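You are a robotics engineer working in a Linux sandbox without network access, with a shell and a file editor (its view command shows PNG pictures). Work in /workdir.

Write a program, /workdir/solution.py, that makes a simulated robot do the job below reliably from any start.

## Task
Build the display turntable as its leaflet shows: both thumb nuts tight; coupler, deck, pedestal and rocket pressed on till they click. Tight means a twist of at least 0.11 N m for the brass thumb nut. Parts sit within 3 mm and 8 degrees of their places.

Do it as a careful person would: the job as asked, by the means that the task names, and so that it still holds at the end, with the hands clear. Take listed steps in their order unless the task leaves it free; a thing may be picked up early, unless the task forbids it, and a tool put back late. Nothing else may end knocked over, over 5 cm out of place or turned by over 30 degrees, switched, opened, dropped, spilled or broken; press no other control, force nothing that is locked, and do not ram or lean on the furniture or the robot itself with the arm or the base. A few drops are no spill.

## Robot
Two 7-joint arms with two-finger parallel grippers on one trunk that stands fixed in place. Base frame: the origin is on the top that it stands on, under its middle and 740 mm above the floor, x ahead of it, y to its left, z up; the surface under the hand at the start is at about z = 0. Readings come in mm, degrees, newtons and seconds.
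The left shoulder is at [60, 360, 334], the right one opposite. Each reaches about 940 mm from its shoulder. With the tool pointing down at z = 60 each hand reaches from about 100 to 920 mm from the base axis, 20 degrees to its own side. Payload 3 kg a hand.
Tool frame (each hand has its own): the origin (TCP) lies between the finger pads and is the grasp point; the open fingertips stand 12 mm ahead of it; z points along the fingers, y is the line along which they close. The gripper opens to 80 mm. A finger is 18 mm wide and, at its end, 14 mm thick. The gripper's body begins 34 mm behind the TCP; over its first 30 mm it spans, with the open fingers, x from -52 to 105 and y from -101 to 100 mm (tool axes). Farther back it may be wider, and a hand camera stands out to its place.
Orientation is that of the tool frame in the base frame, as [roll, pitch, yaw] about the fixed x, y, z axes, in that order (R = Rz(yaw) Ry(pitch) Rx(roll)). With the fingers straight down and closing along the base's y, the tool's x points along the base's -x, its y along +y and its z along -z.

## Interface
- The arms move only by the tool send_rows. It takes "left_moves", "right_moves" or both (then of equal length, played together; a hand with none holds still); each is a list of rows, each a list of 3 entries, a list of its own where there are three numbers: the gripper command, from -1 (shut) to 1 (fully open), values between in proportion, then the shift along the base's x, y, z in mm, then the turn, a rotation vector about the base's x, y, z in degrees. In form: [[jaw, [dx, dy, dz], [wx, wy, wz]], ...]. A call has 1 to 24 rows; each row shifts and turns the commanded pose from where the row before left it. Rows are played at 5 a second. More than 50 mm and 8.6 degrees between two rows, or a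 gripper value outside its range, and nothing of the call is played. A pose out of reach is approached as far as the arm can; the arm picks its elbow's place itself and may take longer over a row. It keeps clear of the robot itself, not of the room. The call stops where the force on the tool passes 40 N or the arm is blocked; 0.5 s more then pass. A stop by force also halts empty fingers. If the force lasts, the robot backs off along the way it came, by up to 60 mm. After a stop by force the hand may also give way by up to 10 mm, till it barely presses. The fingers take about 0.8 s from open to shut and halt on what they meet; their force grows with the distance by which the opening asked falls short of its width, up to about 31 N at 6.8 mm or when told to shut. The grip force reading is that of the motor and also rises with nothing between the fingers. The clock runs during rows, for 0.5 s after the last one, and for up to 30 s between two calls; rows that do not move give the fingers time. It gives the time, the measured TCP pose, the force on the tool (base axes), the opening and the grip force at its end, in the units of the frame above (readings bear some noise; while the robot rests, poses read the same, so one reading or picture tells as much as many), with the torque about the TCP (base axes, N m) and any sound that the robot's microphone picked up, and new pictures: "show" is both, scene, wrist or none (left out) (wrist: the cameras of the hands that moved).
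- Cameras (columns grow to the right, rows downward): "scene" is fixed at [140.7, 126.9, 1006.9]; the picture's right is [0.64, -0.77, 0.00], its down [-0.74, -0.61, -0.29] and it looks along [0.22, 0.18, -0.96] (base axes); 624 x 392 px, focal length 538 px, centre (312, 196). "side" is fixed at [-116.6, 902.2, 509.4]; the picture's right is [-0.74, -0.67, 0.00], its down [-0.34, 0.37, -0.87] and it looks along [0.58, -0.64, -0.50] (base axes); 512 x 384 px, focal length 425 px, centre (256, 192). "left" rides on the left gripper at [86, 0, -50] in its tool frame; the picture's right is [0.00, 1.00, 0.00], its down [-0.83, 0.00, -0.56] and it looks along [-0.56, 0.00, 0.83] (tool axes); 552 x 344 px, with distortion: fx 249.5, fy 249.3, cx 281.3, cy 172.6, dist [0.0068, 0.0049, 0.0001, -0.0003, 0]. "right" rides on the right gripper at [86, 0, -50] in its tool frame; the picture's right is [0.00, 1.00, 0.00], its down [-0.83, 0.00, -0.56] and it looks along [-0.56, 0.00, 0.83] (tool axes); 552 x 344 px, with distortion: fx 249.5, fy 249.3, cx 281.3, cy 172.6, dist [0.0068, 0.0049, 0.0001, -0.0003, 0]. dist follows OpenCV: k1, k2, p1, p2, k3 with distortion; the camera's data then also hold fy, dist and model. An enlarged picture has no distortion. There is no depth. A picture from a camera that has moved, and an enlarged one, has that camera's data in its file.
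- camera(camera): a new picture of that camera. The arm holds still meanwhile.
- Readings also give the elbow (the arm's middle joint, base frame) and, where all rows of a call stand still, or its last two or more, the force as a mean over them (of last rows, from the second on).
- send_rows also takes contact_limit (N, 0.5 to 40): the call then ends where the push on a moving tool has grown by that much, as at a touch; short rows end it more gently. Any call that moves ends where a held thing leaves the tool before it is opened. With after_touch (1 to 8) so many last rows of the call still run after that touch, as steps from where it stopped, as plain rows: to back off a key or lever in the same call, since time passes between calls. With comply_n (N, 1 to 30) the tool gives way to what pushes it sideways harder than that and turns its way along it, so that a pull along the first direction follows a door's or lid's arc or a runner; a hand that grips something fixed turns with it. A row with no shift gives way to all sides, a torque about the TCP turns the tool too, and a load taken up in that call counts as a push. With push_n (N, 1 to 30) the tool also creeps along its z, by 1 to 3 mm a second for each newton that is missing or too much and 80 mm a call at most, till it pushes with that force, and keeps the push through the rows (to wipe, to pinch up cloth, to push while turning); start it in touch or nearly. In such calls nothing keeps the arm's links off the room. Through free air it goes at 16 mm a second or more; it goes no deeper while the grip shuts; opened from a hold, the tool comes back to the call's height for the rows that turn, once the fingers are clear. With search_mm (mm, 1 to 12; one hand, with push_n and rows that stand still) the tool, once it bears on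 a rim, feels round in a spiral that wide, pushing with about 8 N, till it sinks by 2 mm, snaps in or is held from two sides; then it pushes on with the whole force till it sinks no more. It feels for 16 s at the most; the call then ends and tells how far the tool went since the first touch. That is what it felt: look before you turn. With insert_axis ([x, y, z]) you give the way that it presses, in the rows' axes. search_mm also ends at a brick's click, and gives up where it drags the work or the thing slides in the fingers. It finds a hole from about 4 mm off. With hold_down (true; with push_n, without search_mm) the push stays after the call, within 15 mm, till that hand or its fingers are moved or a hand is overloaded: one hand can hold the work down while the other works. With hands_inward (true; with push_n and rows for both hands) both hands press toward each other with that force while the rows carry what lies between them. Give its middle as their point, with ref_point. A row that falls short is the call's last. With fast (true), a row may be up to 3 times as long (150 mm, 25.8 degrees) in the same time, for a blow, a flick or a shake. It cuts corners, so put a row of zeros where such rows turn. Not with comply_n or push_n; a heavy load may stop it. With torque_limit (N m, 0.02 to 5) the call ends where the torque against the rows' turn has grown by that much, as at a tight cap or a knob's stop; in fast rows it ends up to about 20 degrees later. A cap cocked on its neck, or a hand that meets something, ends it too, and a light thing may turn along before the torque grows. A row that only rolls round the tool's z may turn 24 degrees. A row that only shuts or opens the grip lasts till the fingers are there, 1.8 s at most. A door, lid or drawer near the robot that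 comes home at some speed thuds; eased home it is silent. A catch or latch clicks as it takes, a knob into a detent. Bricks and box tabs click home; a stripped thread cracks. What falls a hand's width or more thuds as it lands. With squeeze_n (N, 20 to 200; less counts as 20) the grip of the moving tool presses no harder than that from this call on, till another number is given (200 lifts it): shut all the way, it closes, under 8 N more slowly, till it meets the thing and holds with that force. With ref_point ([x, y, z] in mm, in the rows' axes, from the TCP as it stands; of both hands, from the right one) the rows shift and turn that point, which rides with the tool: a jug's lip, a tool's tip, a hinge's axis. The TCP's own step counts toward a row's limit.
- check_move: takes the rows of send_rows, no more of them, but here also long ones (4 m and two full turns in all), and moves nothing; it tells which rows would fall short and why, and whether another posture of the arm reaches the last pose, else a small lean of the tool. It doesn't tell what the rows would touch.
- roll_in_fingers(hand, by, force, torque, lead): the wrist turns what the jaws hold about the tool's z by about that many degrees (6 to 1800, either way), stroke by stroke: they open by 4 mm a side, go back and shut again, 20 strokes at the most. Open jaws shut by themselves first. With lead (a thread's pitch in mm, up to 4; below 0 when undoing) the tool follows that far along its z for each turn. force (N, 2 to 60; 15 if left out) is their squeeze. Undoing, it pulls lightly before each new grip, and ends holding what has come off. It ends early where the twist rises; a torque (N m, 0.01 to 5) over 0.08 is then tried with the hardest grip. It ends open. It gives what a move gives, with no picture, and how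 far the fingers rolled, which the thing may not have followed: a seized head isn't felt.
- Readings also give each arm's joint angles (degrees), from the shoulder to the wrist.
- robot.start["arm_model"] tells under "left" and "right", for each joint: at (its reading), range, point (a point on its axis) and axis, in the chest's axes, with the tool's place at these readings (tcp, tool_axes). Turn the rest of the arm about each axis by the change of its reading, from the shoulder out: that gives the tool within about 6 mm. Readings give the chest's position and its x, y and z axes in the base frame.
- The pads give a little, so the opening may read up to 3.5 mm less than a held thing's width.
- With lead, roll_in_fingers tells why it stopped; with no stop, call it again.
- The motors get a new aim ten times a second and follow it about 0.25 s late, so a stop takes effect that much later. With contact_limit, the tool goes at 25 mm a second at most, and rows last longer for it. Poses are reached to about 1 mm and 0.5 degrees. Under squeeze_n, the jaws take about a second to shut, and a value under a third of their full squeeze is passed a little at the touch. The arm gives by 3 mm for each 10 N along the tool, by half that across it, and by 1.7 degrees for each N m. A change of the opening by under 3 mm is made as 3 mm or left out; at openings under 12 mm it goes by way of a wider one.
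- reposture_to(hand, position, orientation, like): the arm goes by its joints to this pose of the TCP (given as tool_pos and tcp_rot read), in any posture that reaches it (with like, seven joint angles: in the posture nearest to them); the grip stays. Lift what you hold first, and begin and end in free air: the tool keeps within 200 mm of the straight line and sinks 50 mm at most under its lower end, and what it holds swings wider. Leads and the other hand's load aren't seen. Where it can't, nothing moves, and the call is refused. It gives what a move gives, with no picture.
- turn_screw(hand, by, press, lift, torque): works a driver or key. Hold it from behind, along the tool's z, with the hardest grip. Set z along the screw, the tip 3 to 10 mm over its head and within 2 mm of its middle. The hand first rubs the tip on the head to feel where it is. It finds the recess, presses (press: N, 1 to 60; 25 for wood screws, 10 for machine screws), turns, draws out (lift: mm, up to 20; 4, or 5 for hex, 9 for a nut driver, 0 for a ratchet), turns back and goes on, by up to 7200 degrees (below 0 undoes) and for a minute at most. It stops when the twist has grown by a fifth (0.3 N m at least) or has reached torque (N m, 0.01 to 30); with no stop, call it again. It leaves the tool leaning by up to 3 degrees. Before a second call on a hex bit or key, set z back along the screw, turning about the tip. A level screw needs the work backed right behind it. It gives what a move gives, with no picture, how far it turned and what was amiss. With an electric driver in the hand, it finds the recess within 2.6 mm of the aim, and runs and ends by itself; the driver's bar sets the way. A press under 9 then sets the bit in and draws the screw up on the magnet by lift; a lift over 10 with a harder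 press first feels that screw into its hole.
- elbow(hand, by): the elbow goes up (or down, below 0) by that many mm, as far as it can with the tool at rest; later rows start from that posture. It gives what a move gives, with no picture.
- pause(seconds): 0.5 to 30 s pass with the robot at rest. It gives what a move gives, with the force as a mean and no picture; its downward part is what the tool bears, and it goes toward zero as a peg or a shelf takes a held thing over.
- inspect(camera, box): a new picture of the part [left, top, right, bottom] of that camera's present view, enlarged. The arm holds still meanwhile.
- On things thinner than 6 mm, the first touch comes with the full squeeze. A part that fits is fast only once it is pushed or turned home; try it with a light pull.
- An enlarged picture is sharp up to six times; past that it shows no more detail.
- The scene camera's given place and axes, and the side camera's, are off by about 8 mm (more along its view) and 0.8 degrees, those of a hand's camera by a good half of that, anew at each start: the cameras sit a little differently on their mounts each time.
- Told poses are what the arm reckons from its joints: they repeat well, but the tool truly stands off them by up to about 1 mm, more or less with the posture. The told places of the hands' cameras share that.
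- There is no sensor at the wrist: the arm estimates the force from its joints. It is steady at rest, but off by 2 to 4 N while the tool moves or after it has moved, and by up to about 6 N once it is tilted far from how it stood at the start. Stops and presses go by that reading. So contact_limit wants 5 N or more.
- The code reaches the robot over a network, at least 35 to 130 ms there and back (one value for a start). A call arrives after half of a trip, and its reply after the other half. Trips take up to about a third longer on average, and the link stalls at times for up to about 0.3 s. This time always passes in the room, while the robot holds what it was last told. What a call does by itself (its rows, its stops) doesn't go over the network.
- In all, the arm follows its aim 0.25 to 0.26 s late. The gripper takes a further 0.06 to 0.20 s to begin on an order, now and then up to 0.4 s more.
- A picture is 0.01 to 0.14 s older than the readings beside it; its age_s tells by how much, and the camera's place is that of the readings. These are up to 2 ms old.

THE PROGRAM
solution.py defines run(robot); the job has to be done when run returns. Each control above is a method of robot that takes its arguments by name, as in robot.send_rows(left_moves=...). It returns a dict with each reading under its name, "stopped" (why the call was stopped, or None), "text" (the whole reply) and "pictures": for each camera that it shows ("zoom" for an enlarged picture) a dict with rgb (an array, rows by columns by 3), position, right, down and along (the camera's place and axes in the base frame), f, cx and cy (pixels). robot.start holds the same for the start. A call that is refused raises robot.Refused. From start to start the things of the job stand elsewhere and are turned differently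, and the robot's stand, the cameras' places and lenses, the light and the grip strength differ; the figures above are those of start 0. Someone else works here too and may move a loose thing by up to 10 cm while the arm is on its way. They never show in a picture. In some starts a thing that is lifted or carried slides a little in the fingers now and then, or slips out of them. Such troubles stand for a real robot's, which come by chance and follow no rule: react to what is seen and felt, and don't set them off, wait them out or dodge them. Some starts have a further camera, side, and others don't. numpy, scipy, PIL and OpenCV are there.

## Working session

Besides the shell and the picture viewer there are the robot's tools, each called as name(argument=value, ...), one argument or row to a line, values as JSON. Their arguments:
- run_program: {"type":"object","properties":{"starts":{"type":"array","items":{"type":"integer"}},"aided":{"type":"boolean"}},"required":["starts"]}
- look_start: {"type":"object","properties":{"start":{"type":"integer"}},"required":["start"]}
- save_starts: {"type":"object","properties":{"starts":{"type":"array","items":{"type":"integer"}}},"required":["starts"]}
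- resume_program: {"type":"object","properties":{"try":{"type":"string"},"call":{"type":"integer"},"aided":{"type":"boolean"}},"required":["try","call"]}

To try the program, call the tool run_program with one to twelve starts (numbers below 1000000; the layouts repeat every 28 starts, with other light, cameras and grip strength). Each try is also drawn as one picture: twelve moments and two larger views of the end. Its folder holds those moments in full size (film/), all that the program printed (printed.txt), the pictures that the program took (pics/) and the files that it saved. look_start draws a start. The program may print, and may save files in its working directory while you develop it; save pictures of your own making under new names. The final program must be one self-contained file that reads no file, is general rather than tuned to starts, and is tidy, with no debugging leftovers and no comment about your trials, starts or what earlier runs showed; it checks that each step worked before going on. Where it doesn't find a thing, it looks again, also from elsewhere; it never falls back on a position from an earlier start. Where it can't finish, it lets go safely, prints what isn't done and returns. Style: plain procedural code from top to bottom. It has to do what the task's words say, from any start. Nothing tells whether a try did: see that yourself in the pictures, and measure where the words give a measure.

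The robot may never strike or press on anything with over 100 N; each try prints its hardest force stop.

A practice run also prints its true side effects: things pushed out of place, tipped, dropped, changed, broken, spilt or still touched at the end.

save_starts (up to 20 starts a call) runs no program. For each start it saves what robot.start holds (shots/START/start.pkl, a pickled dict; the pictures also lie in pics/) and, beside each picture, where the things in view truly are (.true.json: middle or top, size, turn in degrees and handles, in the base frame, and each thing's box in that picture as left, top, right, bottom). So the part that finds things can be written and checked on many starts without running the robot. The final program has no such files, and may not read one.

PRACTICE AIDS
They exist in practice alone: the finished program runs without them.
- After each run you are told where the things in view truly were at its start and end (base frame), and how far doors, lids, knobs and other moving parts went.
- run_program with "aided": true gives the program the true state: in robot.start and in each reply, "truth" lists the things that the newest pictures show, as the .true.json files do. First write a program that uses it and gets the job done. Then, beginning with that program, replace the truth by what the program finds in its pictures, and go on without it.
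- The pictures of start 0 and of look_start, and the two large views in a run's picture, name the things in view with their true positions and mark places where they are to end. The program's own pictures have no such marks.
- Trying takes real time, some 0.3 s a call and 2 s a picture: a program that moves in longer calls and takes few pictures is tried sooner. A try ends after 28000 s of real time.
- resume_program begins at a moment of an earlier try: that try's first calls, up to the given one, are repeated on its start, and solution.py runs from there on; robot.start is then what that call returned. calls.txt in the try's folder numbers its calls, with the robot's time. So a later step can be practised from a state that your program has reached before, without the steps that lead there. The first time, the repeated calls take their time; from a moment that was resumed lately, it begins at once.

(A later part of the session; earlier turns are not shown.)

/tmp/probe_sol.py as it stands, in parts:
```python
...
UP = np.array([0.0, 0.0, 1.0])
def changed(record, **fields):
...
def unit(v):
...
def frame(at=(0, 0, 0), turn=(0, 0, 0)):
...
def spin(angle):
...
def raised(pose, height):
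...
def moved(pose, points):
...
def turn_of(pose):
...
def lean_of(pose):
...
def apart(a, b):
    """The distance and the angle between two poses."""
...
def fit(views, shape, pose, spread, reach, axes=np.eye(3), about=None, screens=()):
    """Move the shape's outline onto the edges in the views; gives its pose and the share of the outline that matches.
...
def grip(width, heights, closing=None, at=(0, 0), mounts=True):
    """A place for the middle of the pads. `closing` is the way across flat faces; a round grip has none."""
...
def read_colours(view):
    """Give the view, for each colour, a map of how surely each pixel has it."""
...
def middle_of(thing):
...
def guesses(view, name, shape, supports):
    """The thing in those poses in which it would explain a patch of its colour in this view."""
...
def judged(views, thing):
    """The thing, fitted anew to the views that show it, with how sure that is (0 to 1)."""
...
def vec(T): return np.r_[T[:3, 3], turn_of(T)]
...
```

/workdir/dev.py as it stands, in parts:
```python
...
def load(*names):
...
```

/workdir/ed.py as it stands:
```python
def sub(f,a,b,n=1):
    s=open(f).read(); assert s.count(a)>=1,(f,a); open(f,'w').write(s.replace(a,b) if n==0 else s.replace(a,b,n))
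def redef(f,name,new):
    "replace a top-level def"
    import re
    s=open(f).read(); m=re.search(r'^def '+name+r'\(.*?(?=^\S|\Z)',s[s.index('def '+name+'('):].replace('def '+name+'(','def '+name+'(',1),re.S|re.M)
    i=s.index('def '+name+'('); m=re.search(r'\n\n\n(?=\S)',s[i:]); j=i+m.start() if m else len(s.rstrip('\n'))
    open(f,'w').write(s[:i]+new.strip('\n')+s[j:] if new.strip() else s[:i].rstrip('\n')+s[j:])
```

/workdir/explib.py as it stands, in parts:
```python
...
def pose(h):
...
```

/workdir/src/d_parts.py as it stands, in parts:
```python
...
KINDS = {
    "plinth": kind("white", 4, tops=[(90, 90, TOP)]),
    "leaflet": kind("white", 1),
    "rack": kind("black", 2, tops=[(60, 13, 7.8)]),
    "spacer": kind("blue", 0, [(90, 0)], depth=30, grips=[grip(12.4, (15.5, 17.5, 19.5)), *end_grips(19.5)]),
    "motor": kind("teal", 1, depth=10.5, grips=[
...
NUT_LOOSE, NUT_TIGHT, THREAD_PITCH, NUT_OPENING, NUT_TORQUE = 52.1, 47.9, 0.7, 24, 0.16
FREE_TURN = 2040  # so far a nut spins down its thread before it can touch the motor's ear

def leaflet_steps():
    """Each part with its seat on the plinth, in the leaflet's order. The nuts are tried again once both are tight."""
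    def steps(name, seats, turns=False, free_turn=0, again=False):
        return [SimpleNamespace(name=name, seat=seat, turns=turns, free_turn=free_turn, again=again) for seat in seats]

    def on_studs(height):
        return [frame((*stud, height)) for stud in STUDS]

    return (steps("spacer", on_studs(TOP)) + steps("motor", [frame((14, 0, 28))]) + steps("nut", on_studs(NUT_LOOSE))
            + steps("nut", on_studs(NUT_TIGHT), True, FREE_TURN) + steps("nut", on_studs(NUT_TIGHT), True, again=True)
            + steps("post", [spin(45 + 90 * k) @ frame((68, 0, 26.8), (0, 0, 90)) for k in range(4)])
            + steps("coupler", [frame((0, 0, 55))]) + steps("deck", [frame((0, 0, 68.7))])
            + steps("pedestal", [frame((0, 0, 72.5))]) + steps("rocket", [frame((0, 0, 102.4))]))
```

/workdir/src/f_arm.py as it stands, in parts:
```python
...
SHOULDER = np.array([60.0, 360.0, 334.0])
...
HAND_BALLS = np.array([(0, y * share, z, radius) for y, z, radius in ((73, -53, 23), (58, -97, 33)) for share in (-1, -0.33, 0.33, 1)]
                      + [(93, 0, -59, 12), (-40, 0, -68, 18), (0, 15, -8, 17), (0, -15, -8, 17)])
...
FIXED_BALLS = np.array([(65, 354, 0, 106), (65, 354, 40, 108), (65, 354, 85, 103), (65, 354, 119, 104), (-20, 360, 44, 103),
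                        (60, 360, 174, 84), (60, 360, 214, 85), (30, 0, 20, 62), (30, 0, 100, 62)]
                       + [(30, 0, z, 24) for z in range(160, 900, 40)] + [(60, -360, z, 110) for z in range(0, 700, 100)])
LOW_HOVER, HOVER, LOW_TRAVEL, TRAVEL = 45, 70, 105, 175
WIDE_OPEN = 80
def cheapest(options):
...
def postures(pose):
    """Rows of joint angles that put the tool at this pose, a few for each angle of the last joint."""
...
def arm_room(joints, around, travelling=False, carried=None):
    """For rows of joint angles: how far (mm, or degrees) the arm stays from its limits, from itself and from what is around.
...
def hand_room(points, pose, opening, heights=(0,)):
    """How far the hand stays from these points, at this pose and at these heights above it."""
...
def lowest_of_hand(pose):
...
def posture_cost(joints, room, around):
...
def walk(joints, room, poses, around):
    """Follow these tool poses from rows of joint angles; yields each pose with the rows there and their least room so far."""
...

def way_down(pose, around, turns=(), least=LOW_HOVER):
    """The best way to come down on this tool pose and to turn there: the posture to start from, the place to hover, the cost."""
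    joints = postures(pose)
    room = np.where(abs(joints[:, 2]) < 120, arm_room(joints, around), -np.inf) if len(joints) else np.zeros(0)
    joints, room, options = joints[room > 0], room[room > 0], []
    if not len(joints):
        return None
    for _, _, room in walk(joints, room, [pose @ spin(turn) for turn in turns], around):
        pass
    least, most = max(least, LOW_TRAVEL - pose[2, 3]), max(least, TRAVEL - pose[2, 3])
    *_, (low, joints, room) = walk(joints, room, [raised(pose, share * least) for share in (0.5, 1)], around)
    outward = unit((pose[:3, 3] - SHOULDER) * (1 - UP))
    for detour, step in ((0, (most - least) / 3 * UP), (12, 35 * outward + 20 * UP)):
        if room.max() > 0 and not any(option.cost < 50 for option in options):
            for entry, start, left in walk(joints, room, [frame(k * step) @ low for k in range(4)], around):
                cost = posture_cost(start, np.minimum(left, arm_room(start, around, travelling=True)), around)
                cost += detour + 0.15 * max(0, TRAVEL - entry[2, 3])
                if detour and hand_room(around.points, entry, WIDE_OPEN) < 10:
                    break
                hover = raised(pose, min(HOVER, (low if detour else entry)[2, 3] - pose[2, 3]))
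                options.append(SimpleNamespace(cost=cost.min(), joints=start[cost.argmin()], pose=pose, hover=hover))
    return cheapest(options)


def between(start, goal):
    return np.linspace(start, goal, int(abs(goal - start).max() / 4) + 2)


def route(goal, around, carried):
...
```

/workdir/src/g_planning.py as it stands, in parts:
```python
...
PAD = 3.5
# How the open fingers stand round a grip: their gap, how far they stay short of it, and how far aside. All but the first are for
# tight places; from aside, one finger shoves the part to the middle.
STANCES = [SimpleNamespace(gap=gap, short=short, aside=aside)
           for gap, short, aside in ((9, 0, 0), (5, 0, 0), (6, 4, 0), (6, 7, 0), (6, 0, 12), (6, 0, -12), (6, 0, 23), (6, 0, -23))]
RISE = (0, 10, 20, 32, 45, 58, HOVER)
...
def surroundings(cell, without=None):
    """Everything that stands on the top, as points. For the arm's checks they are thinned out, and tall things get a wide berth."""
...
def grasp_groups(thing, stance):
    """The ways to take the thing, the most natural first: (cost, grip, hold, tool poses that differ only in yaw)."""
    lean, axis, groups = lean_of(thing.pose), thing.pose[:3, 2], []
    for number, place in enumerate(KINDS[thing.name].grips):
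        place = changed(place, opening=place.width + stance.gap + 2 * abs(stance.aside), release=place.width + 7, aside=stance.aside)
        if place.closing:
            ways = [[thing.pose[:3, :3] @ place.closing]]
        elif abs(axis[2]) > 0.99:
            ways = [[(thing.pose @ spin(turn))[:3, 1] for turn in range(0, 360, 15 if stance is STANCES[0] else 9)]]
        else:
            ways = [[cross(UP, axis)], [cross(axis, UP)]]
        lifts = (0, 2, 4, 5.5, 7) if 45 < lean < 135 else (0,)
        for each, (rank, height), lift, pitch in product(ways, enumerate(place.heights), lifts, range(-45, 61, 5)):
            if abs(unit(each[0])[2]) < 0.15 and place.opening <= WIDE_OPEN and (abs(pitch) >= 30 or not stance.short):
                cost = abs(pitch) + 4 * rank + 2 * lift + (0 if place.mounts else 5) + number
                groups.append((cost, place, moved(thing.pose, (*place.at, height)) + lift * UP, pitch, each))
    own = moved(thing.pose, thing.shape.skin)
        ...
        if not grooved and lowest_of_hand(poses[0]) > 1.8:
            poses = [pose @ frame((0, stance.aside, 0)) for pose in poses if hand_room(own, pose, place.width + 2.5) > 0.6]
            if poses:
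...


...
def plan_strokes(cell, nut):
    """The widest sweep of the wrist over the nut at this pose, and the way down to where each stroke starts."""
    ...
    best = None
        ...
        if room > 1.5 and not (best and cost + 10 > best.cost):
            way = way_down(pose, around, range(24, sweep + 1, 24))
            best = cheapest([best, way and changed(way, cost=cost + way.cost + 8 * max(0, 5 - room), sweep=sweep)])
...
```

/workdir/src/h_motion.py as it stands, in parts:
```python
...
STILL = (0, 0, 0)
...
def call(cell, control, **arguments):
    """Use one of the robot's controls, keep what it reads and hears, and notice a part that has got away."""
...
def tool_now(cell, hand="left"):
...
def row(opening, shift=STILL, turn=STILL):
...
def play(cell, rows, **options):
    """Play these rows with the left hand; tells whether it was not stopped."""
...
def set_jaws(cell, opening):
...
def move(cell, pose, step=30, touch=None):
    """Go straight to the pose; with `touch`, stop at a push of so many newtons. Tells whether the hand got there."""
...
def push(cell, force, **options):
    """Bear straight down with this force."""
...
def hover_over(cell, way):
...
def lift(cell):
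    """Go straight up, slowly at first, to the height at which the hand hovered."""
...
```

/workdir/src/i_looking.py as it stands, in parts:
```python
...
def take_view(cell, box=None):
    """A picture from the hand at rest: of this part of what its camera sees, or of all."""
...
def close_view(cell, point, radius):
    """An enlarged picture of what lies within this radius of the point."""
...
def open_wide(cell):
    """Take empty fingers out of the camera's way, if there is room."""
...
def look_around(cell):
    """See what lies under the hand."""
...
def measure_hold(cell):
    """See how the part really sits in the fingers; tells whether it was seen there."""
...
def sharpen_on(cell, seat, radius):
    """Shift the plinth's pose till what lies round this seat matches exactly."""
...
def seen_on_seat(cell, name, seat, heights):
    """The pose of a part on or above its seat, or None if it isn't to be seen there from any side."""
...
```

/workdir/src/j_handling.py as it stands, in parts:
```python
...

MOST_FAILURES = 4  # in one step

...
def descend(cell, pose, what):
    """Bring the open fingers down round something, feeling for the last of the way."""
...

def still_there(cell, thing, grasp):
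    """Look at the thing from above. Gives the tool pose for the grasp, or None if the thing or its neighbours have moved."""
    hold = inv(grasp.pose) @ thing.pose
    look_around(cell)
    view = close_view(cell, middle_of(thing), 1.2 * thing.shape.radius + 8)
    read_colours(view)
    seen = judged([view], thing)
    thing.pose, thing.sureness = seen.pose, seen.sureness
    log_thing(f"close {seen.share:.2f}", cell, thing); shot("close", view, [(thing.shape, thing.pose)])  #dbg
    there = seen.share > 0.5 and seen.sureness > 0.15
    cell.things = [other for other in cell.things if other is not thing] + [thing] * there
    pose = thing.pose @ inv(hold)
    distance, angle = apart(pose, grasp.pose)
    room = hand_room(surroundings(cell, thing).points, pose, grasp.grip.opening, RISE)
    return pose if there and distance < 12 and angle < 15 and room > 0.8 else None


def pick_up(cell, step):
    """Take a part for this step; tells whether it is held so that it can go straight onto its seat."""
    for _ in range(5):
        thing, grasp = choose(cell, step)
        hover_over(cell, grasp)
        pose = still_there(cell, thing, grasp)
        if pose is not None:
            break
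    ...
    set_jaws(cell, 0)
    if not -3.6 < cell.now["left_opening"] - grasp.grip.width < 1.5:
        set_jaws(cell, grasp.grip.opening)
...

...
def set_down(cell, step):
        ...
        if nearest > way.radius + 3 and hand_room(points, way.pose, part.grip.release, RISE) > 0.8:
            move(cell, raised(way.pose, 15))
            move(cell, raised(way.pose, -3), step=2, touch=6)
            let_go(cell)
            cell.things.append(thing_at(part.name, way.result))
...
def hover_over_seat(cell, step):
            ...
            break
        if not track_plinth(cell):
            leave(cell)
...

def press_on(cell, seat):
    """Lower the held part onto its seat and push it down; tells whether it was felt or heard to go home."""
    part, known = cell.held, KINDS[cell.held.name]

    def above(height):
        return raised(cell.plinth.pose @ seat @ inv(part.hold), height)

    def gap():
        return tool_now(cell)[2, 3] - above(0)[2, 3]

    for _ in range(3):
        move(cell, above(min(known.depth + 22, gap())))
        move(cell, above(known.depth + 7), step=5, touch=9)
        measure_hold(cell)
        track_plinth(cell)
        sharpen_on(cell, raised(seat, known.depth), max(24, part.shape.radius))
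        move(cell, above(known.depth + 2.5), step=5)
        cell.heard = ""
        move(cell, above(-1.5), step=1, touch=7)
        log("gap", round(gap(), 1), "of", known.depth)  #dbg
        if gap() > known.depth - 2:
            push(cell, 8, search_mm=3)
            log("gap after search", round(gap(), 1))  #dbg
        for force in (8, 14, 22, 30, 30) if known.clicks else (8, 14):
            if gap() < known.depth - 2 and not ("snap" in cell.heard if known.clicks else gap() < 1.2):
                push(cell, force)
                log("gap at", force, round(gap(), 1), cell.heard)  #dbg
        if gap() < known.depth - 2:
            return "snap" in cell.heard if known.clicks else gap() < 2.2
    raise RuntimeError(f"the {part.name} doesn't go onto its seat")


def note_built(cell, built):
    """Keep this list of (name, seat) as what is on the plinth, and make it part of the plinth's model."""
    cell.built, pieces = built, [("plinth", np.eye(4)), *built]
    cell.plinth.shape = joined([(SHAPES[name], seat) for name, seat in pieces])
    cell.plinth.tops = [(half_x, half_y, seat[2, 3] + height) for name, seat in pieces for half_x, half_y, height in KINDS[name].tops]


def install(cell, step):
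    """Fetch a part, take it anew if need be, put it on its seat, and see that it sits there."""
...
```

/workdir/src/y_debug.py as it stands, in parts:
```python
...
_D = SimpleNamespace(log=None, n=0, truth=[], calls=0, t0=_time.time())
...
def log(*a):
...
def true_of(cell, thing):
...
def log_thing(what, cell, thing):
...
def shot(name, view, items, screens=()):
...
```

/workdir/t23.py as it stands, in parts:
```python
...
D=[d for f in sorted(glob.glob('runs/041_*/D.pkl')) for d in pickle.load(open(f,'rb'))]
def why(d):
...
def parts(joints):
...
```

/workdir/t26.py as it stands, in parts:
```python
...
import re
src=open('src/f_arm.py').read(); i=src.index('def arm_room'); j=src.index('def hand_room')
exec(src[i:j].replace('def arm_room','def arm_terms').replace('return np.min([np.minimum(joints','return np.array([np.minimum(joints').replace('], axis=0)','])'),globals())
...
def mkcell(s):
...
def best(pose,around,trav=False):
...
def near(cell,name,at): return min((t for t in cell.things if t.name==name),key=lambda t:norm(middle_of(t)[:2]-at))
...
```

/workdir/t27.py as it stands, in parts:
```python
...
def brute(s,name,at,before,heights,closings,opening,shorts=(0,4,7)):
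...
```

```bash
cd /workdir && cp -r src src_bak4 && cat > p1.py <<'EOF'
from ed import *
redef('src/f_arm.py','way_down','''
def way_down(pose, around, turns=(), least=LOW_HOVER):
    """The best way to come down on this tool pose and to turn there: the posture to start from, the place to hover, the cost.

    Near the arm's own base there is no room overhead, so the hand comes in from farther out, and if need be only `least` above.
    """
    joints = postures(pose)
    room = np.where(abs(joints[:, 2]) < 120, arm_room(joints, around), -np.inf) if len(joints) else np.zeros(0)
    joints, room, options = joints[room > 0], room[room > 0], []
    if not len(joints):
        return None
    for _, _, room in walk(joints, room, [pose @ spin(turn) for turn in turns], around):
        pass
    usual, most = max(LOW_HOVER, LOW_TRAVEL - pose[2, 3]), max(LOW_HOVER, TRAVEL - pose[2, 3])
    outward = 35 * unit((pose[:3, 3] - SHOULDER) * (1 - UP)) + 20 * UP
    for detour, height, step in ((0, usual, (most - usual) / 3 * UP), (12, usual, outward), (40, least, outward)):
        if room.max() <= 0 or any(option.cost < 50 for option in options):
            break
        *_, (low, *there) = walk(joints, room, [raised(pose, share * height) for share in (0.5, 1)], around)
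        for entry, start, left in walk(*there, [frame(k * step) @ low for k in range(4)], around):
            if left.max() <= 0 or detour and min(hand_room(around.points, entry, opening) for opening in (10, WIDE_OPEN)) < 10:
                break
            cost = posture_cost(start, np.minimum(left, arm_room(start, around, travelling=True)), around)
            cost += detour + 0.15 * max(0, TRAVEL - entry[2, 3]) + 2 * max(0, LOW_TRAVEL - entry[2, 3])
            hover = raised(pose, min(HOVER, (low if detour else entry)[2, 3] - pose[2, 3]))
            options.append(SimpleNamespace(cost=cost.min(), joints=start[cost.argmin()], pose=pose, hover=hover))
    return cheapest(options)
''')
g='src/g_planning.py'
sub(g,'''# How the open fingers stand round a grip: their gap, how far they stay short of it, and how far aside. All but the first are for
# tight places; from aside, one finger shoves the part to the middle.
STANCES = [SimpleNamespace(gap=gap, short=short, aside=aside)
           for gap, short, aside in ((9, 0, 0), (5, 0, 0), (6, 4, 0), (6, 7, 0), (6, 0, 12), (6, 0, -12), (6, 0, 23), (6, 0, -23))]''',
'''# How the open fingers stand round a grip: their gap, how far they stay short of it, how far aside, and how far askew to flat faces.
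# All but the first are for tight places; from aside, one finger shoves the part to the middle.
STANCES = [SimpleNamespace(gap=gap, short=short, aside=aside, skew=skew) for gap, short, aside, skew in (
    (9, 0, 0, 0), (5, 0, 0, 0), (6, 4, 0, 0), (6, 7, 0, 0), (6, 0, 12, 0), (6, 0, -12, 0), (6, 0, 23, 0), (6, 0, -23, 0),
    (5, 4, 0, 12), (5, 4, 0, 22))]''')
sub(g,'''        place = changed(place, opening=place.width + stance.gap + 2 * abs(stance.aside), release=place.width + 7, aside=stance.aside)
        if place.closing:
            ways = [[thing.pose[:3, :3] @ place.closing]]
''','''        widest = place.width + 0.3 * stance.skew
        place = changed(place, widest=widest, opening=widest + stance.gap + 2 * abs(stance.aside), release=widest + 7, aside=stance.aside)
        if place.closing:
            ways = [[(spin(skew) @ thing.pose)[:3, :3] @ place.closing] for skew in {stance.skew, -stance.skew}]
''')
sub(g,'hand_room(own, pose, place.width + 2.5)','hand_room(own, pose, place.widest + 2.5)')
sub(g,'way = way_down(pose, around, range(24, sweep + 1, 24))','way = way_down(pose, around, range(24, sweep + 1, 24), least=22)')
sub('src/j_handling.py','if not -3.6 < cell.now["left_opening"] - grasp.grip.width < 1.5:','if not grasp.grip.width - 3.6 < cell.now["left_opening"] < grasp.grip.widest + 1.5:')
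EOF
python p1.py; export OMP_NUM_THREADS=1 OPENBLAS_NUM_THREADS=1; (python t15.py 2 15 > o1.txt 2>&1 &) ; python t15.py 22 2>&1 | tail -3; sleep 45; cat o1.txt
cat > t28.py <<'EOF'
from t26 import *
cell=mkcell(23)
for t in cell.things:
    if t.name in('rocket','plinth','leaflet'):
        S=moved(t.pose,t.shape.skin); S=S[S[:,2]<60]; print(t.name,vec(t.pose),t.pose[:3,2],S.min(0),S.max(0))
EOF
python t28.py; ls shots/23/pics
```

```text
22 56s r326 spa<5,0>:38(S p-0 l0):12 spa:68f mot:57f nut:14[96 c72] nut:36[96 c93] pos:NOGRASP@160,313 pos:22 pos:69p-10>f28>p-10 pos:36 cou:27 dec:55 ped:38 roc:116p45f>p-57
plinth [340. 170.   0.   0.   0. -90.] [0. 0. 1.] [250.  80.   0.] [430.  260.   56.5]
rocket [447.98  74.88  24.15 -41.55  95.56  33.65] [ 0.67  0.72 -0.21] [431.34  59.3    0.  ] [506.78 137.48  45.87]
leaflet [634. 170.   0.   0.   0. -90.] [0. 0. 1.] [538. -40.   0.] [579.33 380.    58.89]
000_left.json
000_left.png
000_left.true.json
000_right.json
000_right.png
000_right.true.json
000_scene.json
000_scene.png
000_scene.true.json
000_side.json
000_side.png
000_side.true.json
```

```bash
cd /workdir && export OMP_NUM_THREADS=1 OPENBLAS_NUM_THREADS=1; cat o1.txt; cat > t28.py <<'EOF'
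from t27 import *
cell=mkcell(22); t=near(cell,'post',(160,313)); print(vec(t.pose),[(o.name,middle_of(o).round()) for o in cell.things if o is not t and norm(middle_of(o)[:2]-(160,313))<170])
brute(22,'post',(160,313),('spacer','motor','nut'),(21,26,30,33),lambda t:range(0,360,6),30,(0,4,7,10))
EOF
python t28.py
```

```text
2 116s r224 spa:54>f39 spa:105p30>p30 mot:86p-10f>f27>p-10 nut:52>f41[96 c104f] nut:114>f87[72 c170f] pos:45>f41 pos:57p10>f27>p10 pos:90p-10>f41>p-10 pos:23p-5(S p-5 l0):17p5(S p5 l0):130p15>f96>p15 cou:75p55(S p55 l0):49>f45 dec:99f>f48 ped:68>f60 roc:93p35>p-60
[160. 313.   0.   0.   0. 178.] []
22 post 0
```

```bash
cd /workdir && sed -n 60,126p src/b_shapes.py
```

```text
    bend = (edges[:, 6:9] * edges[:, 9:12]).sum(1)
    corners = np.vstack([points for _, points in solids])
    middle = (corners.min(0) + corners.max(0)) / 2
    return SimpleNamespace(
        solids=solids, marks=list(marks), planes=planes, corners=corners, middle=middle,
        radius=norm(corners - middle, axis=1).max(), at=edges[:, :3], way=edges[:, 3:6], normal_1=edges[:, 6:9],
        normal_2=edges[:, 9:12], length=edges[:, 12], sharp=(bend < 0.8) | (bend > 0.99999),
        skin=skin[np.unique((skin / (2 * step)).round(), axis=0, return_index=True)[1]])


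def joined(pieces):
    """One model of several pieces, each given as (shape, pose)."""
    return make_shape([(colour, moved(pose, points)) for shape, pose in pieces for colour, points in shape.solids],
                      [(moved(pose, points), pose[:3, :3] @ normal) for shape, pose in pieces for points, normal in shape.marks], 1.2)


def bore(radius, top):
    return [(ring(radius, top), UP), (ring(radius, 0), -UP)]


TOP = 26.5
STUDS = [(14, 31.5), (14, -31.5)]
STUD_SOLIDS = [("black", lathe([(1.95, TOP), (1.95, 55.7), (1.3, 56.5)], at)) for at in STUDS]
FIN = np.array([[x, y, z] for x, z in ((8, 8.2), (22.1, -0.5), (22.1, 12.2), (11, 30)) for y in (-1, 1)])
SHAPES = {
    "plinth": make_shape(
        [(None, box((-90, 90), (-90, 90), (0, TOP - 0.5))), ("white", box((-88.8, 88.8), (-88.8, 88.8), (TOP - 0.3, TOP)))]
        + STUD_SOLIDS + fourfold("card", box((65, 71), (-6, 6), (TOP, TOP + 8.8)), 45), step=1.2),
    "spacer": make_shape([("blue", lathe([(6.2, 0), (6.2, 19.5)]))], bore(2.35, 19.5), 0.6),
    "motor": make_shape(
        [("teal", lathe([(24, 0), (24, 19.5)])), ("teal", lathe([(5.1, 19.5), (5.1, 25.5)], (-14, 0))),
         ("teal", lathe([(3.3, 25.5), (3.3, 34.7)], (-14, 0))), ("teal", box((18.5, 29.4), (-13.2, 13.2), (0.6, 18.4))),
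         ("teal", box((29.4, 39.3), (-11.5, 11.5), (4, 18.4))), (None, box((39.3, 47), (-8, 8), (10, 12)))]
        + [("teal", np.r_[lathe([(5.9, 18), (5.9, 19.5)], (0, side * 31.2)), box((-9.5, 9.5), (side * 21.3,), (18, 19.5))])
           for side in (1, -1)], [(ring(2.37, 19.5, (0, side * 31.5)), UP) for side in (1, -1)], 0.8),
    "nut": make_shape([("brass", lathe([(9, 3.7), (9, 12.7)])), ("brass", lathe([(6, 0), (6, 3.7)]))], bore(2.35, 12.7), 0.6),
    "post": make_shape(
        [("black", box((-10, 10), (-7, 7), (0, 24))),
         ("white", moved(frame((0, 0, 33), (90, 0, 0)), lathe([(7, -3.25), (8, -2.25), (8, 2.25), (7, 3.25)])))]
        + [("black", box((-4.8, 4.8), (side * 3.6, side * 6.8), (24, 36.5))) for side in (1, -1)], step=0.8),
    "coupler": make_shape(
        [("black", lathe([(8.4, 0), (8.4, 10.8)])), ("black", lathe([(10.4, 10.8), (10.4, 13.4)])),
         ("black", lathe([(4.9, 13.4), (4.9, 24.3), (3.7, 25.5)]))]
        + fourfold("black", box((9, 38), (-3.7, 3.7), (10.8, 13.4))), step=0.8),
    "deck": make_shape([("card", lathe([(80, 0), (80, 4)])), ("card", lathe([(15, 4), (15, 18.6)]))], step=1.5),
    "pedestal": make_shape(
        [("black", lathe([(21.9, 0), (21.9, 21), (14, 26.5)])), ("black", lathe([(14, 26.5), (14, 30)])),
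         ("brass", lathe([(4, 30), (4, 40), (3, 41)]))], [(ring(15.3, 0), -UP)]),
    "rocket": make_shape(
        [("steel", lathe([(9.5, 0), (9.5, 11.6)])), ("white", lathe([(9.5, 11.6), (12.05, 22), (12.55, 40), (12.03, 58)])),
         ("red", lathe([(12.03, 58), (7.86, 74.8), (1.4, 86.6)]))] + fourfold("red", FIN), [(ring(4.33, 0), -UP)]),
    "rack": make_shape([("black", box((-60.5, 60.5), (-13.5, 13.5), (0, 7.8)))]
                       + [(None, lathe([(1.55, 7.8), (1.55, 13.4)], (x, 0))) for x in (-45, -15, 15, 45)], step=1.2),
    "leaflet": make_shape([("white", np.array([[x, y + d, z] for x in (-210, 210) for y, z in ((-96, 0), (90, 265)) for d in (0, 2)]))],
                          step=4),
}


def finger_boxes(opening):
    """The room that the two fingers take up, as (low corner, high corner) in the tool frame."""
    half = opening / 2
    return np.array([np.sort([(-wide, side * half, back), (wide, side * (half + thick), front)], axis=0) for side in (1, -1)
                     for wide, thick, back, front in ((9.2, 14.5, -9, 11.8), (11, 27, -40, -9))])


def finger_shape(opening):
    return make_shape([(None, box(*corners.T)) for corners in finger_boxes(opening - 0.6)], step=5)
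```

```bash
cd /workdir && export OMP_NUM_THREADS=1 OPENBLAS_NUM_THREADS=1; cat o1.txt | tail -1; cat t23.py | head -40; cat probe1.py | head -70; ls runs | grep -E "start(22|50|78)$"
```

```text
2 116s r224 spa:54>f39 spa:105p30>p30 mot:86p-10f>f27>p-10 nut:52>f41[96 c104f] nut:114>f87[72 c170f] pos:45>f41 pos:57p10>f27>p10 pos:90p-10>f41>p-10 pos:23p-5(S p-5 l0):17p5(S p5 l0):130p15>f96>p15 cou:75p55(S p55 l0):49>f45 dec:99f>f48 ped:68>f60 roc:93p35>p-60
import dev,re,collections
from dev import *
globals().update(load(*'abcdefg'))
D=[d for f in sorted(glob.glob('runs/041_*/D.pkl')) for d in pickle.load(open(f,'rb'))]
def why(d):
    t=d['text']; m=re.search(r'row \d+: ([^;]*)',t); b=re.search(r'blocked \(([^)]*)\)',t)
    return ('B:'+b.group(1) if b else '')+('O:'+m.group(1)[:50] if m else '')
def parts(joints):
    axes, elbow, wrist, tool = links(joints)
    _, swing, upper, hinge, fore, pitch, z = axes.transpose(1, 0, 2)
    flange = tool[:, :3, 3] - HAND_LENGTH * z
    shoulder = balls([SHOULDER + 35 * swing - 70 * UP] + [SHOULDER + d * swing for d in (-65, 0, 65)]+ [SHOULDER + d * upper for d in (70, 130, 190)], [77] * 7)
    wr = balls([wrist - d * fore - 80 * pitch for d in (160, 110, 60)] + [wrist + d * pitch for d in (-75, -30, 15)]+ [flange + d * z for d in (-35, 15, 65)], [30, 30, 30, 36, 36, 70, 36, 36, 36])
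    hand = balls([tool[:, :3] @ np.r_[ball[:3], 1] for ball in HAND_BALLS], HAND_BALLS[:, 3])
    far=np.hstack([wr,hand]); near=np.hstack([shoulder,np.tile(FIXED_BALLS[:7],(len(joints),1,1))])
    return norm(far[:, :, None, :3] - near[:, None, :, :3], axis=3) - far[:, :, None, 3] - near[:, None, :, 3]
if __name__=='__main__':
    print(len(D)); 
    Q=np.array([d['q'] for d in D]); G=parts(Q); g=G.min((1,2)); W=np.array([(d['tag'][:2]+' ' if 0 else '')+('ok' if d['ok'] else why(d)) for d in D])
    for w,n in collections.Counter(W).most_common(): print(n,w,np.percentile(g[W==w],[1,10,25,50,75,90,99]).round())
    m=np.array(['body' in w for w in W]); c=collections.defaultdict(list)
    for k in np.flatnonzero(m): c[tuple(map(int,np.unravel_index(G[k].argmin(),G[k].shape)))].append(g[k])
    for p,v in sorted(c.items(),key=lambda e:-len(e[1]))[:30]: print(p,len(v),np.percentile(v,[10,50,90]).round())
    print('fk err',np.percentile([norm(links(d['q'][None])[3][0][:3,3]-d['T'][:3,3]) for d in D[::10]],[50,99]))

def run(robot):
    global CRAMPED
    cell = start_cell(robot); park_right_hand(cell)
    cell.things = [thing_at(n, np.array(T)) for n, T in THINGS]
    seed = int(robot.start['pictures']['left']['rgb'].sum()); rng = np.random.default_rng(seed)
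    around = surroundings(cell); D = []
    set_jaws(cell, 30)
    def go(pose, step=12, tag=''):
        shift, turn = pose[:3, 3] - cell.aim[:3, 3], turn_of(pose @ inv(cell.aim))
        n = min(24, int(max(norm(shift) / step, norm(turn) / 7)) + 1)
        q0 = joints_now(cell)
        r = call(cell, 'send_rows', left_moves=[row(30, shift / n, turn / n)] * n)
        d, a = apart(tool_now(cell), pose); ok = d < 2.5 and a < 2 and not r['stopped']
        D.append(dict(tag=tag, q0=q0, q=joints_now(cell), T=tool_now(cell), aim=pose, ok=ok, text='; '.join(l for l in r['text'].split('\n') if not l.startswith(('left_', 'right_', 'chest', 'time'))), F=cell.now['left_ft_force']))
        cell.aim = pose if ok else tool_now(cell)
        return ok
    def clear(T): return lowest_of_hand(T) > 4 and hand_room(around.points, T, 30, (0, 15, 30)) > 6
    while cell.now['time'] < 750:
        stroke = rng.random() < 0.2
        az = np.radians(rng.uniform(-70, 70)); out = np.array([np.cos(az), np.sin(az), 0])
        if stroke: T = pointing_down(SHOULDER * (1 - UP) + out * rng.uniform(185, 240) + 64 * UP, rng.uniform(0, 360))
        else: T = pointing_down(SHOULDER * (1 - UP) + out * rng.uniform(90, 220) + rng.uniform(12, 125) * UP, rng.uniform(0, 360), rng.uniform(-35, 58))
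        if not clear(T): continue
        Q = postures(T)
        if not len(Q): continue
        room = arm_room(Q, around); lim = np.minimum(Q - LIMITS[:, 0], LIMITS[:, 1] - Q).min(1)
        Q = Q[(abs(Q[:, 2]) < 110) & (lim > 4) & (room > (-6 if stroke else -28)) & (room < (40 if stroke else 0)) & (room > room.max() - 6)]
        if not len(Q): continue
        q = Q[rng.integers(len(Q))][None]; way = unit(out * rng.uniform(0.1, 1) + UP * rng.uniform(-0.1, 1)); entry = None
        for k in range(1, 8):
            E = frame(way * 18 * k) @ T; q, ok = follow(q, E)
            if not ok[0] or not clear(E): break
            if arm_room(q, around, True)[0] > 3 and lowest_of_hand(E) > 55: entry = E; break
        if entry is None: continue
        try: travel(cell, q[0])
        except RuntimeError as e: log('TROUBLE', e); continue
        home = cell.aim
        go(T, tag='in')
        if stroke:
            base = cell.aim
            for k in range(6):
                for t in (-60, 60):
                    if clear(base @ spin(t)) and clear(base @ spin(t / 2)):
                        q0 = joints_now(cell); n = 3; turn = turn_of(base @ spin(t * (k > 0 or .5)) @ inv(cell.aim)); n = int(norm(turn) / 24) + 1
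                        aim = frame(cell.aim[:3, 3], turn) @ frame(-cell.aim[:3, 3]) @ cell.aim
                        try: r = call(cell, 'send_rows', left_moves=[row(30, turn=turn[2] / n * UP)] * n)
                        except RuntimeError as e: log('TROUBLE', e); break
                        d, a = apart(tool_now(cell), aim); ok = d < 2.5 and a < 2 and not r['stopped']
                        D.append(dict(tag='stroke', q0=q0, q=joints_now(cell), T=tool_now(cell), aim=aim, ok=ok, text='; '.join(l for l in r['text'].split('\n') if not l.startswith(('left_', 'right_', 'chest', 'time'))), F=cell.now['left_ft_force']))
                        cell.aim = aim if ok else tool_now(cell)
        else:
            for k in range(5):
                here = cell.aim; v = unit(-out + rng.normal(0, 0.4, 3) * (1, 1, 1.6))
                B = frame(here[:3, 3] + out * 14 + way * 6, rng.normal(0, (4, 4, 14))) @ frame(-here[:3, 3]) @ here; N = frame(v * 38) @ B
                if clear(B) and clear(N): go(B, 25, 'back'); go(N, 8, 'in')
        go(frame(out * 15) @ cell.aim, 25, 'back'); go(home, 25, 'home')
        if arm_room(joints_now(cell)[None], around, True)[0] < -3: go(frame(out * 50) @ cell.aim, 25, 'home')
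        _pickle.dump(D, open('D.pkl', 'wb'))
    print(len(D))
032_start50
```

```bash
cd /workdir && export OMP_NUM_THREADS=1 OPENBLAS_NUM_THREADS=1; sleep 20; cat o1.txt | tail -1; cat > t29.py <<'EOF'
from t23 import *
Q=np.array([d['q'] for d in D]); G=parts(Q); W=np.array([('ok' if d['ok'] else why(d)) for d in D])
# finger balls are the last two of far
F=G[:,-2:].min((1,2)); R=G[:,:-2].min((1,2))
k=np.argsort(F)[:25]
for i in k: T=D[i]['T']; print(round(F[i],1),round(R[i],1),W[i][:40],round(norm(T[:2,3]-(60,360))),round(T[2,3]),round(180-lean_of(T)),round(np.degrees(np.arctan2(T[1,3]-360,T[0,3]-60))))
L=pickle.load(open('runs/032_start50/L.pkl','rb')); print([(t['name'],t['centre'],t['yaw']) for t in L['truth'] if 'post' in t['name']])
EOF
python t29.py
```

```text
2 116s r224 spa:54>f39 spa:105p30>p30 mot:86p-10f>f27>p-10 nut:52>f41[96 c104f] nut:114>f87[72 c170f] pos:45>f41 pos:57p10>f27>p10 pos:90p-10>f41>p-10 pos:23p-5(S p-5 l0):17p5(S p5 l0):130p15>f96>p15 cou:75p55(S p55 l0):49>f45 dec:99f>f48 ped:68>f60 roc:93p35>p-60
-1.1 13.9 O:the arm would meet the robot's body 120 97 53 -62
-0.4 8.3 O:the arm would meet the robot's body 120 73 54 -63
-0.1 0.4 O:the arm would meet the robot's body 137 44 52 -68
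0.5 13.2 O:the arm would meet the robot's body 135 59 57 -66
1.6 12.3 O:the arm would meet the robot's body 130 77 51 -63
2.5 18.7 O:the arm would meet the robot's body 131 97 49 -61
9.7 23.9 ok 139 96 49 -62
15.9 15.7 ok 152 43 52 -68
17.8 22.3 ok 140 73 53 -63
18.8 29.5 ok 150 77 57 -63
20.1 22.7 ok 155 59 52 -66
20.2 4.8 ok 136 178 39 -46
21.6 27.8 ok 143 73 54 -63
21.9 -0.7 ok 154 88 51 19
23.6 -7.3 ok 155 78 7 25
24.2 41.3 ok 152 96 51 -61
24.9 3.1 ok 158 98 48 15
28.5 -6.7 O:the arm would meet the robot's body 160 118 10 52
30.4 15.9 ok 161 77 39 12
31.9 0.9 O:the arm would meet the robot's body 167 101 48 15
31.9 0.9 O:the arm would meet the robot's body 167 101 48 15
32.8 10.7 ok 151 178 39 -44
33.0 -4.0 O:the arm would meet the robot's body 164 131 6 51
34.6 16.1 ok 156 170 39 -44
35.9 5.6 O:the arm would meet the robot's body 168 93 41 18
[('roller post', [160.0, 313.0, 21.0], 178.0), ('roller post', [457.0, 235.0, 21.0], 3.0), ('roller post', [497.0, 248.0, 21.0], 141.0), ('roller post', [454.0, 369.0, 21.0], 165.0)]
```

```bash
cd /workdir && export OMP_NUM_THREADS=1 OPENBLAS_NUM_THREADS=1; cat o1.txt | tail -1; cat > t28.py <<'EOF'
from t26 import *
cell=mkcell(22); t=near(cell,'post',(160,313)); A=surroundings(cell,t)
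for h,short in product((16,21,26,30),(10,13,16)):
    R=[]
    for p,yaw in product(range(30,80,5),range(0,360,6)):
        pose=frame(moved(t.pose,(0,0,h)),(0,0,yaw))@frame((short,0,0),(0,180+p,0))@frame((0,0,-PAD))
        if lowest_of_hand(pose)<1.8: continue
        H=moved(pose,HAND_BALLS[:,:3]); G=(norm(H[:,None]-FIXED_BALLS[:,:3],axis=2)-HAND_BALLS[:,3:]-FIXED_BALLS[:,3]).min(1)
        R.append((G.min(),G.argmin(),p,yaw,pose))
    R.sort(key=lambda r:-r[0]); r=R[0]; print(h,short,np.round(r[:4],1),best(r[4],A),best(raised(r[4],45),A))
EOF
python t28.py
```

```text
2 116s r224 spa:54>f39 spa:105p30>p30 mot:86p-10f>f27>p-10 nut:52>f41[96 c104f] nut:114>f87[72 c170f] pos:45>f41 pos:57p10>f27>p10 pos:90p-10>f41>p-10 pos:23p-5(S p-5 l0):17p5(S p5 l0):130p15>f96>p15 cou:75p55(S p55 l0):49>f45 dec:99f>f48 ped:68>f60 roc:93p35>p-60
16 10 [-13.6   8.   50.   18. ] -14fix [-61, 163, 72, 89] -11fix [61, 173, 7, 51]
16 13 [-11.1   8.   50.  336. ] -11fix [29, 166, -20, 48] 1fix [-115, 168, -24, 59]
16 16 [ -8.1   8.   50.  336. ] -8fix [121, 160, 60, 77] 4fix [-66, 168, 27, 60]
21 10 [ -3.8   8.   55.  336. ] -4fix [-50, 161, 43, 65] 3fix [-59, 166, 21, 63]
21 13 [ -0.8   8.   55.  336. ] -1fix [61, 155, -74, 116] 6fix [-43, 166, 12, 61]
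21 16 [  2.2   8.   55.  336. ] 2fix [52, 160, -44, 67] 9fix [-28, 166, 7, 61]
26 10 [ -0.5  11.   60.  336. ] -1fix [162, 160, 12, 58] 4fix [-112, 158, -53, 99]
26 13 [  2.4  11.   60.  336. ] 2obs [130, 157, 40, 71] 7fix [55, 162, -21, 69]
26 16 [  5.4  11.   60.  336. ] 1obs [-120, 154, -59, 96] 10fix [144, 162, 11, 67]
30 10 [ -0.2  11.   65.  336. ] -5obs [-130, 155, -39, 77] 5fix [50, 160, -20, 74]
30 13 [  2.7  11.   65.  336. ] -6obs [28, 156, -17, 65] 8fix [11, 160, -3, 70]
30 16 [  5.7  11.   65.  336. ] -6obs [-10, 156, 6, 64] 11fix [58, 158, -28, 78]
```

```bash
cd /workdir && export OMP_NUM_THREADS=1 OPENBLAS_NUM_THREADS=1; cat > p2.py <<'EOF'
from ed import *
j='src/j_handling.py'
sub(j,'MOST_FAILURES = 4  # in one step','''MOST_FAILURES = 6  # in one step
# Where to try, in turn, when a part comes down on the rim of its seat.
PECKS = [(0, 0, 0)] * 2 + [moved(spin(turn), (radius, 0, 0)) for radius, count in ((0.55, 6), (1.1, 10)) for turn in np.arange(0, 360, 360 / count)]''')
redef(j,'still_there','''
def still_there(cell, thing, grasp):
    """Look at the thing from above. Gives the tool pose for the grasp, or None if the thing or its neighbours have moved."""
    def here(other):
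        return other is thing or other.name == thing.name and norm(middle_of(other) - middle_of(thing)) < 0.7 * thing.shape.radius

    hold = inv(grasp.pose) @ thing.pose
    look_around(cell)
    view = close_view(cell, middle_of(thing), 1.2 * thing.shape.radius + 8)
    read_colours(view)
    cell.things = [other for other in cell.things if not here(other)]
    seen = judged([view], thing)
    if seen.sureness < 0.6:  # it may lie in another way than it seemed from afar
        rivals = [judged([view], guess) for guess in guesses(view, thing.name, thing.shape, cell.things) if here(guess)]
        seen = max([seen] + [rival for rival in rivals if rival.sureness > seen.sureness + 0.1], key=lambda each: each.sureness)
    thing.pose, thing.sureness = seen.pose, seen.sureness
    log_thing(f"close {seen.share:.2f}", cell, thing); shot("close", view, [(thing.shape, thing.pose)])  #dbg
    there = seen.share > 0.35 and seen.sureness > 0.15
    cell.things += [thing] * there
    pose = thing.pose @ inv(hold)
    distance, angle = apart(pose, grasp.pose)
    room = hand_room(surroundings(cell, thing).points, pose, grasp.grip.opening, RISE)
    return pose if there and distance < 12 and angle < 15 and room > 0.8 else None
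''')
sub(j,'''            move(cell, raised(way.pose, 15))
            move(cell, raised(way.pose, -3), step=2, touch=6)
''','''            move(cell, raised(way.pose, 20))
            if move(cell, raised(way.pose, 6), step=3, touch=7):
                move(cell, raised(way.pose, -3), step=1, touch=6)
''')
redef(j,'press_on','''
def press_on(cell, seat):
    """Lower the held part onto its seat and push it down; tells whether it was felt or heard to go home."""
    part, known = cell.held, KINDS[cell.held.name]

    def above(height, aside=STILL):
        return frame(aside + height * UP) @ cell.plinth.pose @ seat @ inv(part.hold)

    def gap():
        return tool_now(cell)[2, 3] - above(0)[2, 3]

    def on_rim():
        return gap() > known.depth - 2

    move(cell, above(min(known.depth + 22, gap())))
    for count, aside in enumerate(PECKS):
        if count % 6 < 2 and count < 13:
            move(cell, above(known.depth + 7), step=5, touch=9)
            measure_hold(cell)
            track_plinth(cell)
            sharpen_on(cell, raised(seat, known.depth), max(24, part.shape.radius))
        else:
            move(cell, raised(cell.aim, 5))
        move(cell, above(known.depth + 2.5, aside), step=5)
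        cell.heard = ""
        move(cell, above(-1.5, aside), step=1, touch=7)
        log("gap", round(gap(), 1), "of", known.depth, "peck", count)  #dbg
        if not on_rim():
            break
    else:
        move(cell, raised(cell.aim, 5))
        move(cell, above(known.depth + 1), step=5)
        push(cell, 8, search_mm=3)
        log("gap after search", round(gap(), 1))  #dbg
    if on_rim():
        raise RuntimeError(f"the {part.name} doesn't go onto its seat")
    for force in (8, 14, 22, 30, 30) if known.clicks else (8, 14):
        if not ("snap" in cell.heard if known.clicks else gap() < 1.2):
            push(cell, force)
            log("gap at", force, round(gap(), 1), cell.heard)  #dbg
    return "snap" in cell.heard if known.clicks else gap() < 2.2
''')
redef(j,'tighten','''
def turned_along(cell, seat):
    """How far the plinth has turned with the nut on this seat since it was last seen."""
    before = cell.plinth.pose
    track_plinth(cell, [seat @ spin(-angle) @ inv(seat) for angle in range(0, 21, 4)])
    return -turn_of(cell.plinth.pose @ inv(before))[2]


def twist_firmly(cell, seat, start):
    """Turn the nut on a little with the hardest grip; tells whether it holds so fast that it takes the plinth along."""
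    set_jaws(cell, 0)
    track_plinth(cell)
    turned = 0
    for angle in (8, 16, 24):
        if turned < 2.5:
            move(cell, start @ spin(angle))
            turned += turned_along(cell, seat)
    log("twist", angle, turned)  #dbg
    set_jaws(cell, NUT_OPENING)
    move(cell, start)
    return turned >= 2.5


def turn_till_tight(cell, seat, start):
    """Turn the nut by short strokes till the wrist has felt the torque three times, or till the loose plinth gives way to it."""
    felt = 0
    for _ in range(40):
        reply = call(cell, "roll_in_fingers", hand="left", by=18, force=60, torque=NUT_TORQUE, lead=THREAD_PITCH)
        cell.aim, stopped = tool_now(cell), "twist" in (reply["stopped"] or "")
        felt += stopped
        move(cell, start)
        if turned_along(cell, seat) > 4 or stopped and twist_firmly(cell, seat, start) or felt == 3:
            return True
    return False


def tighten(cell, step):
    """Spin the nut down its stud, then turn it till it is tight."""
    way = plan_strokes(cell, cell.plinth.pose @ step.seat)
    if not way:
        raise RuntimeError("the fingers have no room to turn the nut")
    log("strokes", way.sweep, vec(way.pose), way.joints.round())  #dbg
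    on_plinth = inv(cell.plinth.pose) @ way.pose
    hover_over(cell, way)
    open_wide(cell)
    if not track_plinth(cell):
        cell.stale = True
        raise RuntimeError("the plinth is not where it was")
    sharpen_on(cell, step.seat, 24)
    start = cell.plinth.pose @ on_plinth
    set_jaws(cell, NUT_OPENING)
    descend(cell, start, "nut")
    while step.free_turn >= 24:
        count = min(way.sweep, step.free_turn) // 24
        step.free_turn -= 24 * count
        if not play(cell, [row(0), *[row(0, turn=-24 * UP)] * count, row(NUT_OPENING), *[row(NUT_OPENING, turn=24 * UP)] * count]):
            raise RuntimeError("the hand was stopped while it spun the nut")
    track_plinth(cell)
    tight = turn_till_tight(cell, step.seat, start)
    lift(cell)
    open_wide(cell)
    note_built(cell, [(name, step.seat if name == "nut" and apart(seat, step.seat)[0] < 9 else seat) for name, seat in cell.built])
    pose = seen_on_seat(cell, "nut", step.seat, (0, 2, 4))
    if not tight or pose is None or (inv(cell.plinth.pose @ step.seat) @ pose)[2, 3] > 1.5:
        raise RuntimeError("the nut has not come tight")
''')
d='src/d_parts.py'
sub(d,'FREE_TURN = 2040  #','FREE_TURN = 2136  #')
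sub(d,''' in the leaflet's order. The nuts are tried again once both are tight."""
    def steps(name, seats, turns=False, free_turn=0, again=False):
        return [SimpleNamespace(name=name, seat=seat, turns=turns, free_turn=free_turn, again=again) for seat in seats]''',''' in the leaflet's order."""
    def steps(name, seats, turns=False):
        return [SimpleNamespace(name=name, seat=seat, turns=turns, free_turn=FREE_TURN) for seat in seats]''')
sub(d,'''steps("nut", on_studs(NUT_TIGHT), True, FREE_TURN) + steps("nut", on_studs(NUT_TIGHT), True, again=True)''','''steps("nut", on_studs(NUT_TIGHT), turns=True)''')
redef('src/i_looking.py','track_plinth','''
def track_plinth(cell, motions=(np.eye(4),)):
    """Bring the plinth's pose up to date from where the hand is; tells whether it was seen near where one of these motions takes it."""
    plinth, view = cell.plinth, take_view(cell)
    fits = [fit([view], plinth.shape, plinth.pose @ motion, np.array([4, 4, 0.7, 0, 0, 3]), 6) for motion in motions]
    pose, share = max(fits, key=lambda entry: entry[1])
    log("track", vec(pose), round(share, 2), true_of(cell, plinth), true_nuts()); shot("track", view, [(plinth.shape, pose)])  #dbg
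    if share > 0.4:
        plinth.pose = pose
    return share > 0.4
''')
open('src/y_debug.py','a').write('''def true_nuts():
    P = [t for t in _D.truth if t['name'].endswith('plinth')]
    return 'N' + str([(round(t['yaw'] - P[0]['yaw']) % 360, int(t['centre'][2])) for t in sorted(_D.truth, key=lambda t: t['centre'][0] + 0.4 * t['centre'][1]) if t['name'].endswith('nut') and t['centre'][2] > 45]) if P else ''
''')
EOF
python p2.py; ./build.sh; python lint.py; cat o1.txt | tail -1; ps aux | grep t15 | head -3; cat t13.py | head -20; cat dev.py
```

```text
1718 solution.py
unused local k make_shape
unused local normals make_shape
unused local i make_shape
unused local normal make_shape
unused local half finger_boxes
unused local features read_colours
unused local total read_colours
unused local upright set_down_pose
unused local side finger_marks
unused local m true_of
unused: ['_os', 'run']
long lines: 15
15 96s r302 spa:45>f40 spa:22 mot:75p5f>p5 nut:NOGRASP@159,265[96 c102f] nut:27[96 c81] pos:46>f42 pos:48>f40 pos:37p5>p5 pos:47 cou:74p55(S p55 l0):43 dec:46 ped:46p30(S p30 l0):52 roc:8(S p-0 l102):102p40>p-62
agent    10626  0.0  0.0   4320  2672 ?        S    07:37   0:00 grep t15
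import os; from dev import *; from mont import mont
globals().update(load(*'abcde'))
FIX=pickle.load(open('fix031.pkl','rb')); ims=[]
FS=finger_shape(80)
sel=sys.argv[1:] 
for r in RUNS:
    if (sel and r[-2:] not in sel) or RUNS.index(r)%2==int(os.environ.get("H",2)): continue
    D=pickle.load(open(r+'/L.pkl','rb')); fx=FIX[r] if r[-2:] not in ('42','53','30') else np.eye(4); Mt=inv(readT(D['now'],'left'))@camT(D['start']['left'])
    V=[mkview(p,fx) for p in D['L'] if p['name']=='z2']; g=white_balance(V); t0=time.time()
    for v in V:
        v.image=v.image*g; v.screens=[(FS,v.told@inv(Mt))]; read_colours(v)
    t1=time.time(); A=detect(V,['plinth'])[:1]; A+=detect(V,['rack','deck'],A); A+=find_leaflets(V,A[0].pose[0,3]+90); t2=time.time()
    B=detect(V,['spacer','motor','nut','post','coupler','pedestal','rocket'],A); t3=time.time()
    TR=[t for t in D['truth'] if t['name'].replace('chart','leaflet').split()[-1] in SHAPES]; used=set(); out=[]
    for th in A+B:
        m=moved(th.pose,th.shape.middle); c=[(norm(m[:2]-t['centre'][:2]),i) for i,t in enumerate(TR) if t['name'].replace('chart','leaflet').endswith(th.name)]
        d,i=min(c) if c else (999,-1)
        if d<(15 if th.name!='leaflet' else 60): used.add(i); out.append(f"{th.name[:3]}{th.sureness:.2f}"+(f"(d{d:.0f})" if d>5 else '')+(f"(t{lean_of(th.pose):.0f})" if abs(lean_of(th.pose)-TR[i].get('tilt',0))>5 else ''))
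        else: out.append(f"FALSE:{th.name}{th.sureness:.2f}@{m[0]:.0f},{m[1]:.0f}")
    print(r[-2:],f"{t1-t0:.1f} {t2-t1:.1f} {t3-t2:.1f}",*out,*[f"MISS:{t['name'].split()[-1]}@{t['centre'][0]:.0f},{t['centre'][1]:.0f}" for i,t in enumerate(TR) if i not in used],flush=True)
import pickle,glob,time,sys
def load(*names):
    g={}
    exec('\n'.join(open(f).read() for f in sorted(glob.glob('src/*.py')) if f[4] in names),g); return g
globals().update(load(*'abc'))
np.set_printoptions(precision=2,suppress=True,linewidth=200)
def vec(T): return np.r_[T[:3,3],turn_of(T)]
def camT(p):
    T=np.eye(4); T[:3,:3]=Rotation.from_matrix(np.array([p['right'],p['down'],p['along']]).T).as_matrix(); T[:3,3]=p['position']; return T
def readT(r,h):
    T=np.eye(4); T[:3,:3]=Rotation.from_euler('xyz',r[h+'_tcp_rot'],degrees=True).as_matrix(); T[:3,3]=r[h+'_tool_pos']; return T
def mkview(p,fix=np.eye(4)):
    return SimpleNamespace(told=camT(p),camera=camT(p)@fix,f=p['f'],centre=np.array([p['cx'],p['cy']])-0.5,rgb=p['rgb'],size=np.array(p['rgb'].shape[1::-1]),image=cv2.GaussianBlur(p['rgb'].astype(np.float32),(0,0),0.8),screens=[])
def draw(view,items,scale=2,screens=()):
    im=cv2.resize(np.uint8(view.image)[:,:,::-1],None,fx=scale,fy=scale,interpolation=cv2.INTER_CUBIC)
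    for m,T in items:
        for a in (outline(view,m,T,screens)[1]+0.5)*scale-0.5: cv2.circle(im,(int(a[0]*16),int(a[1]*16)),8,(255,0,255),-1,cv2.LINE_AA,4)
    return im
RUNS=sorted(glob.glob('runs/03[12]_*'))
```

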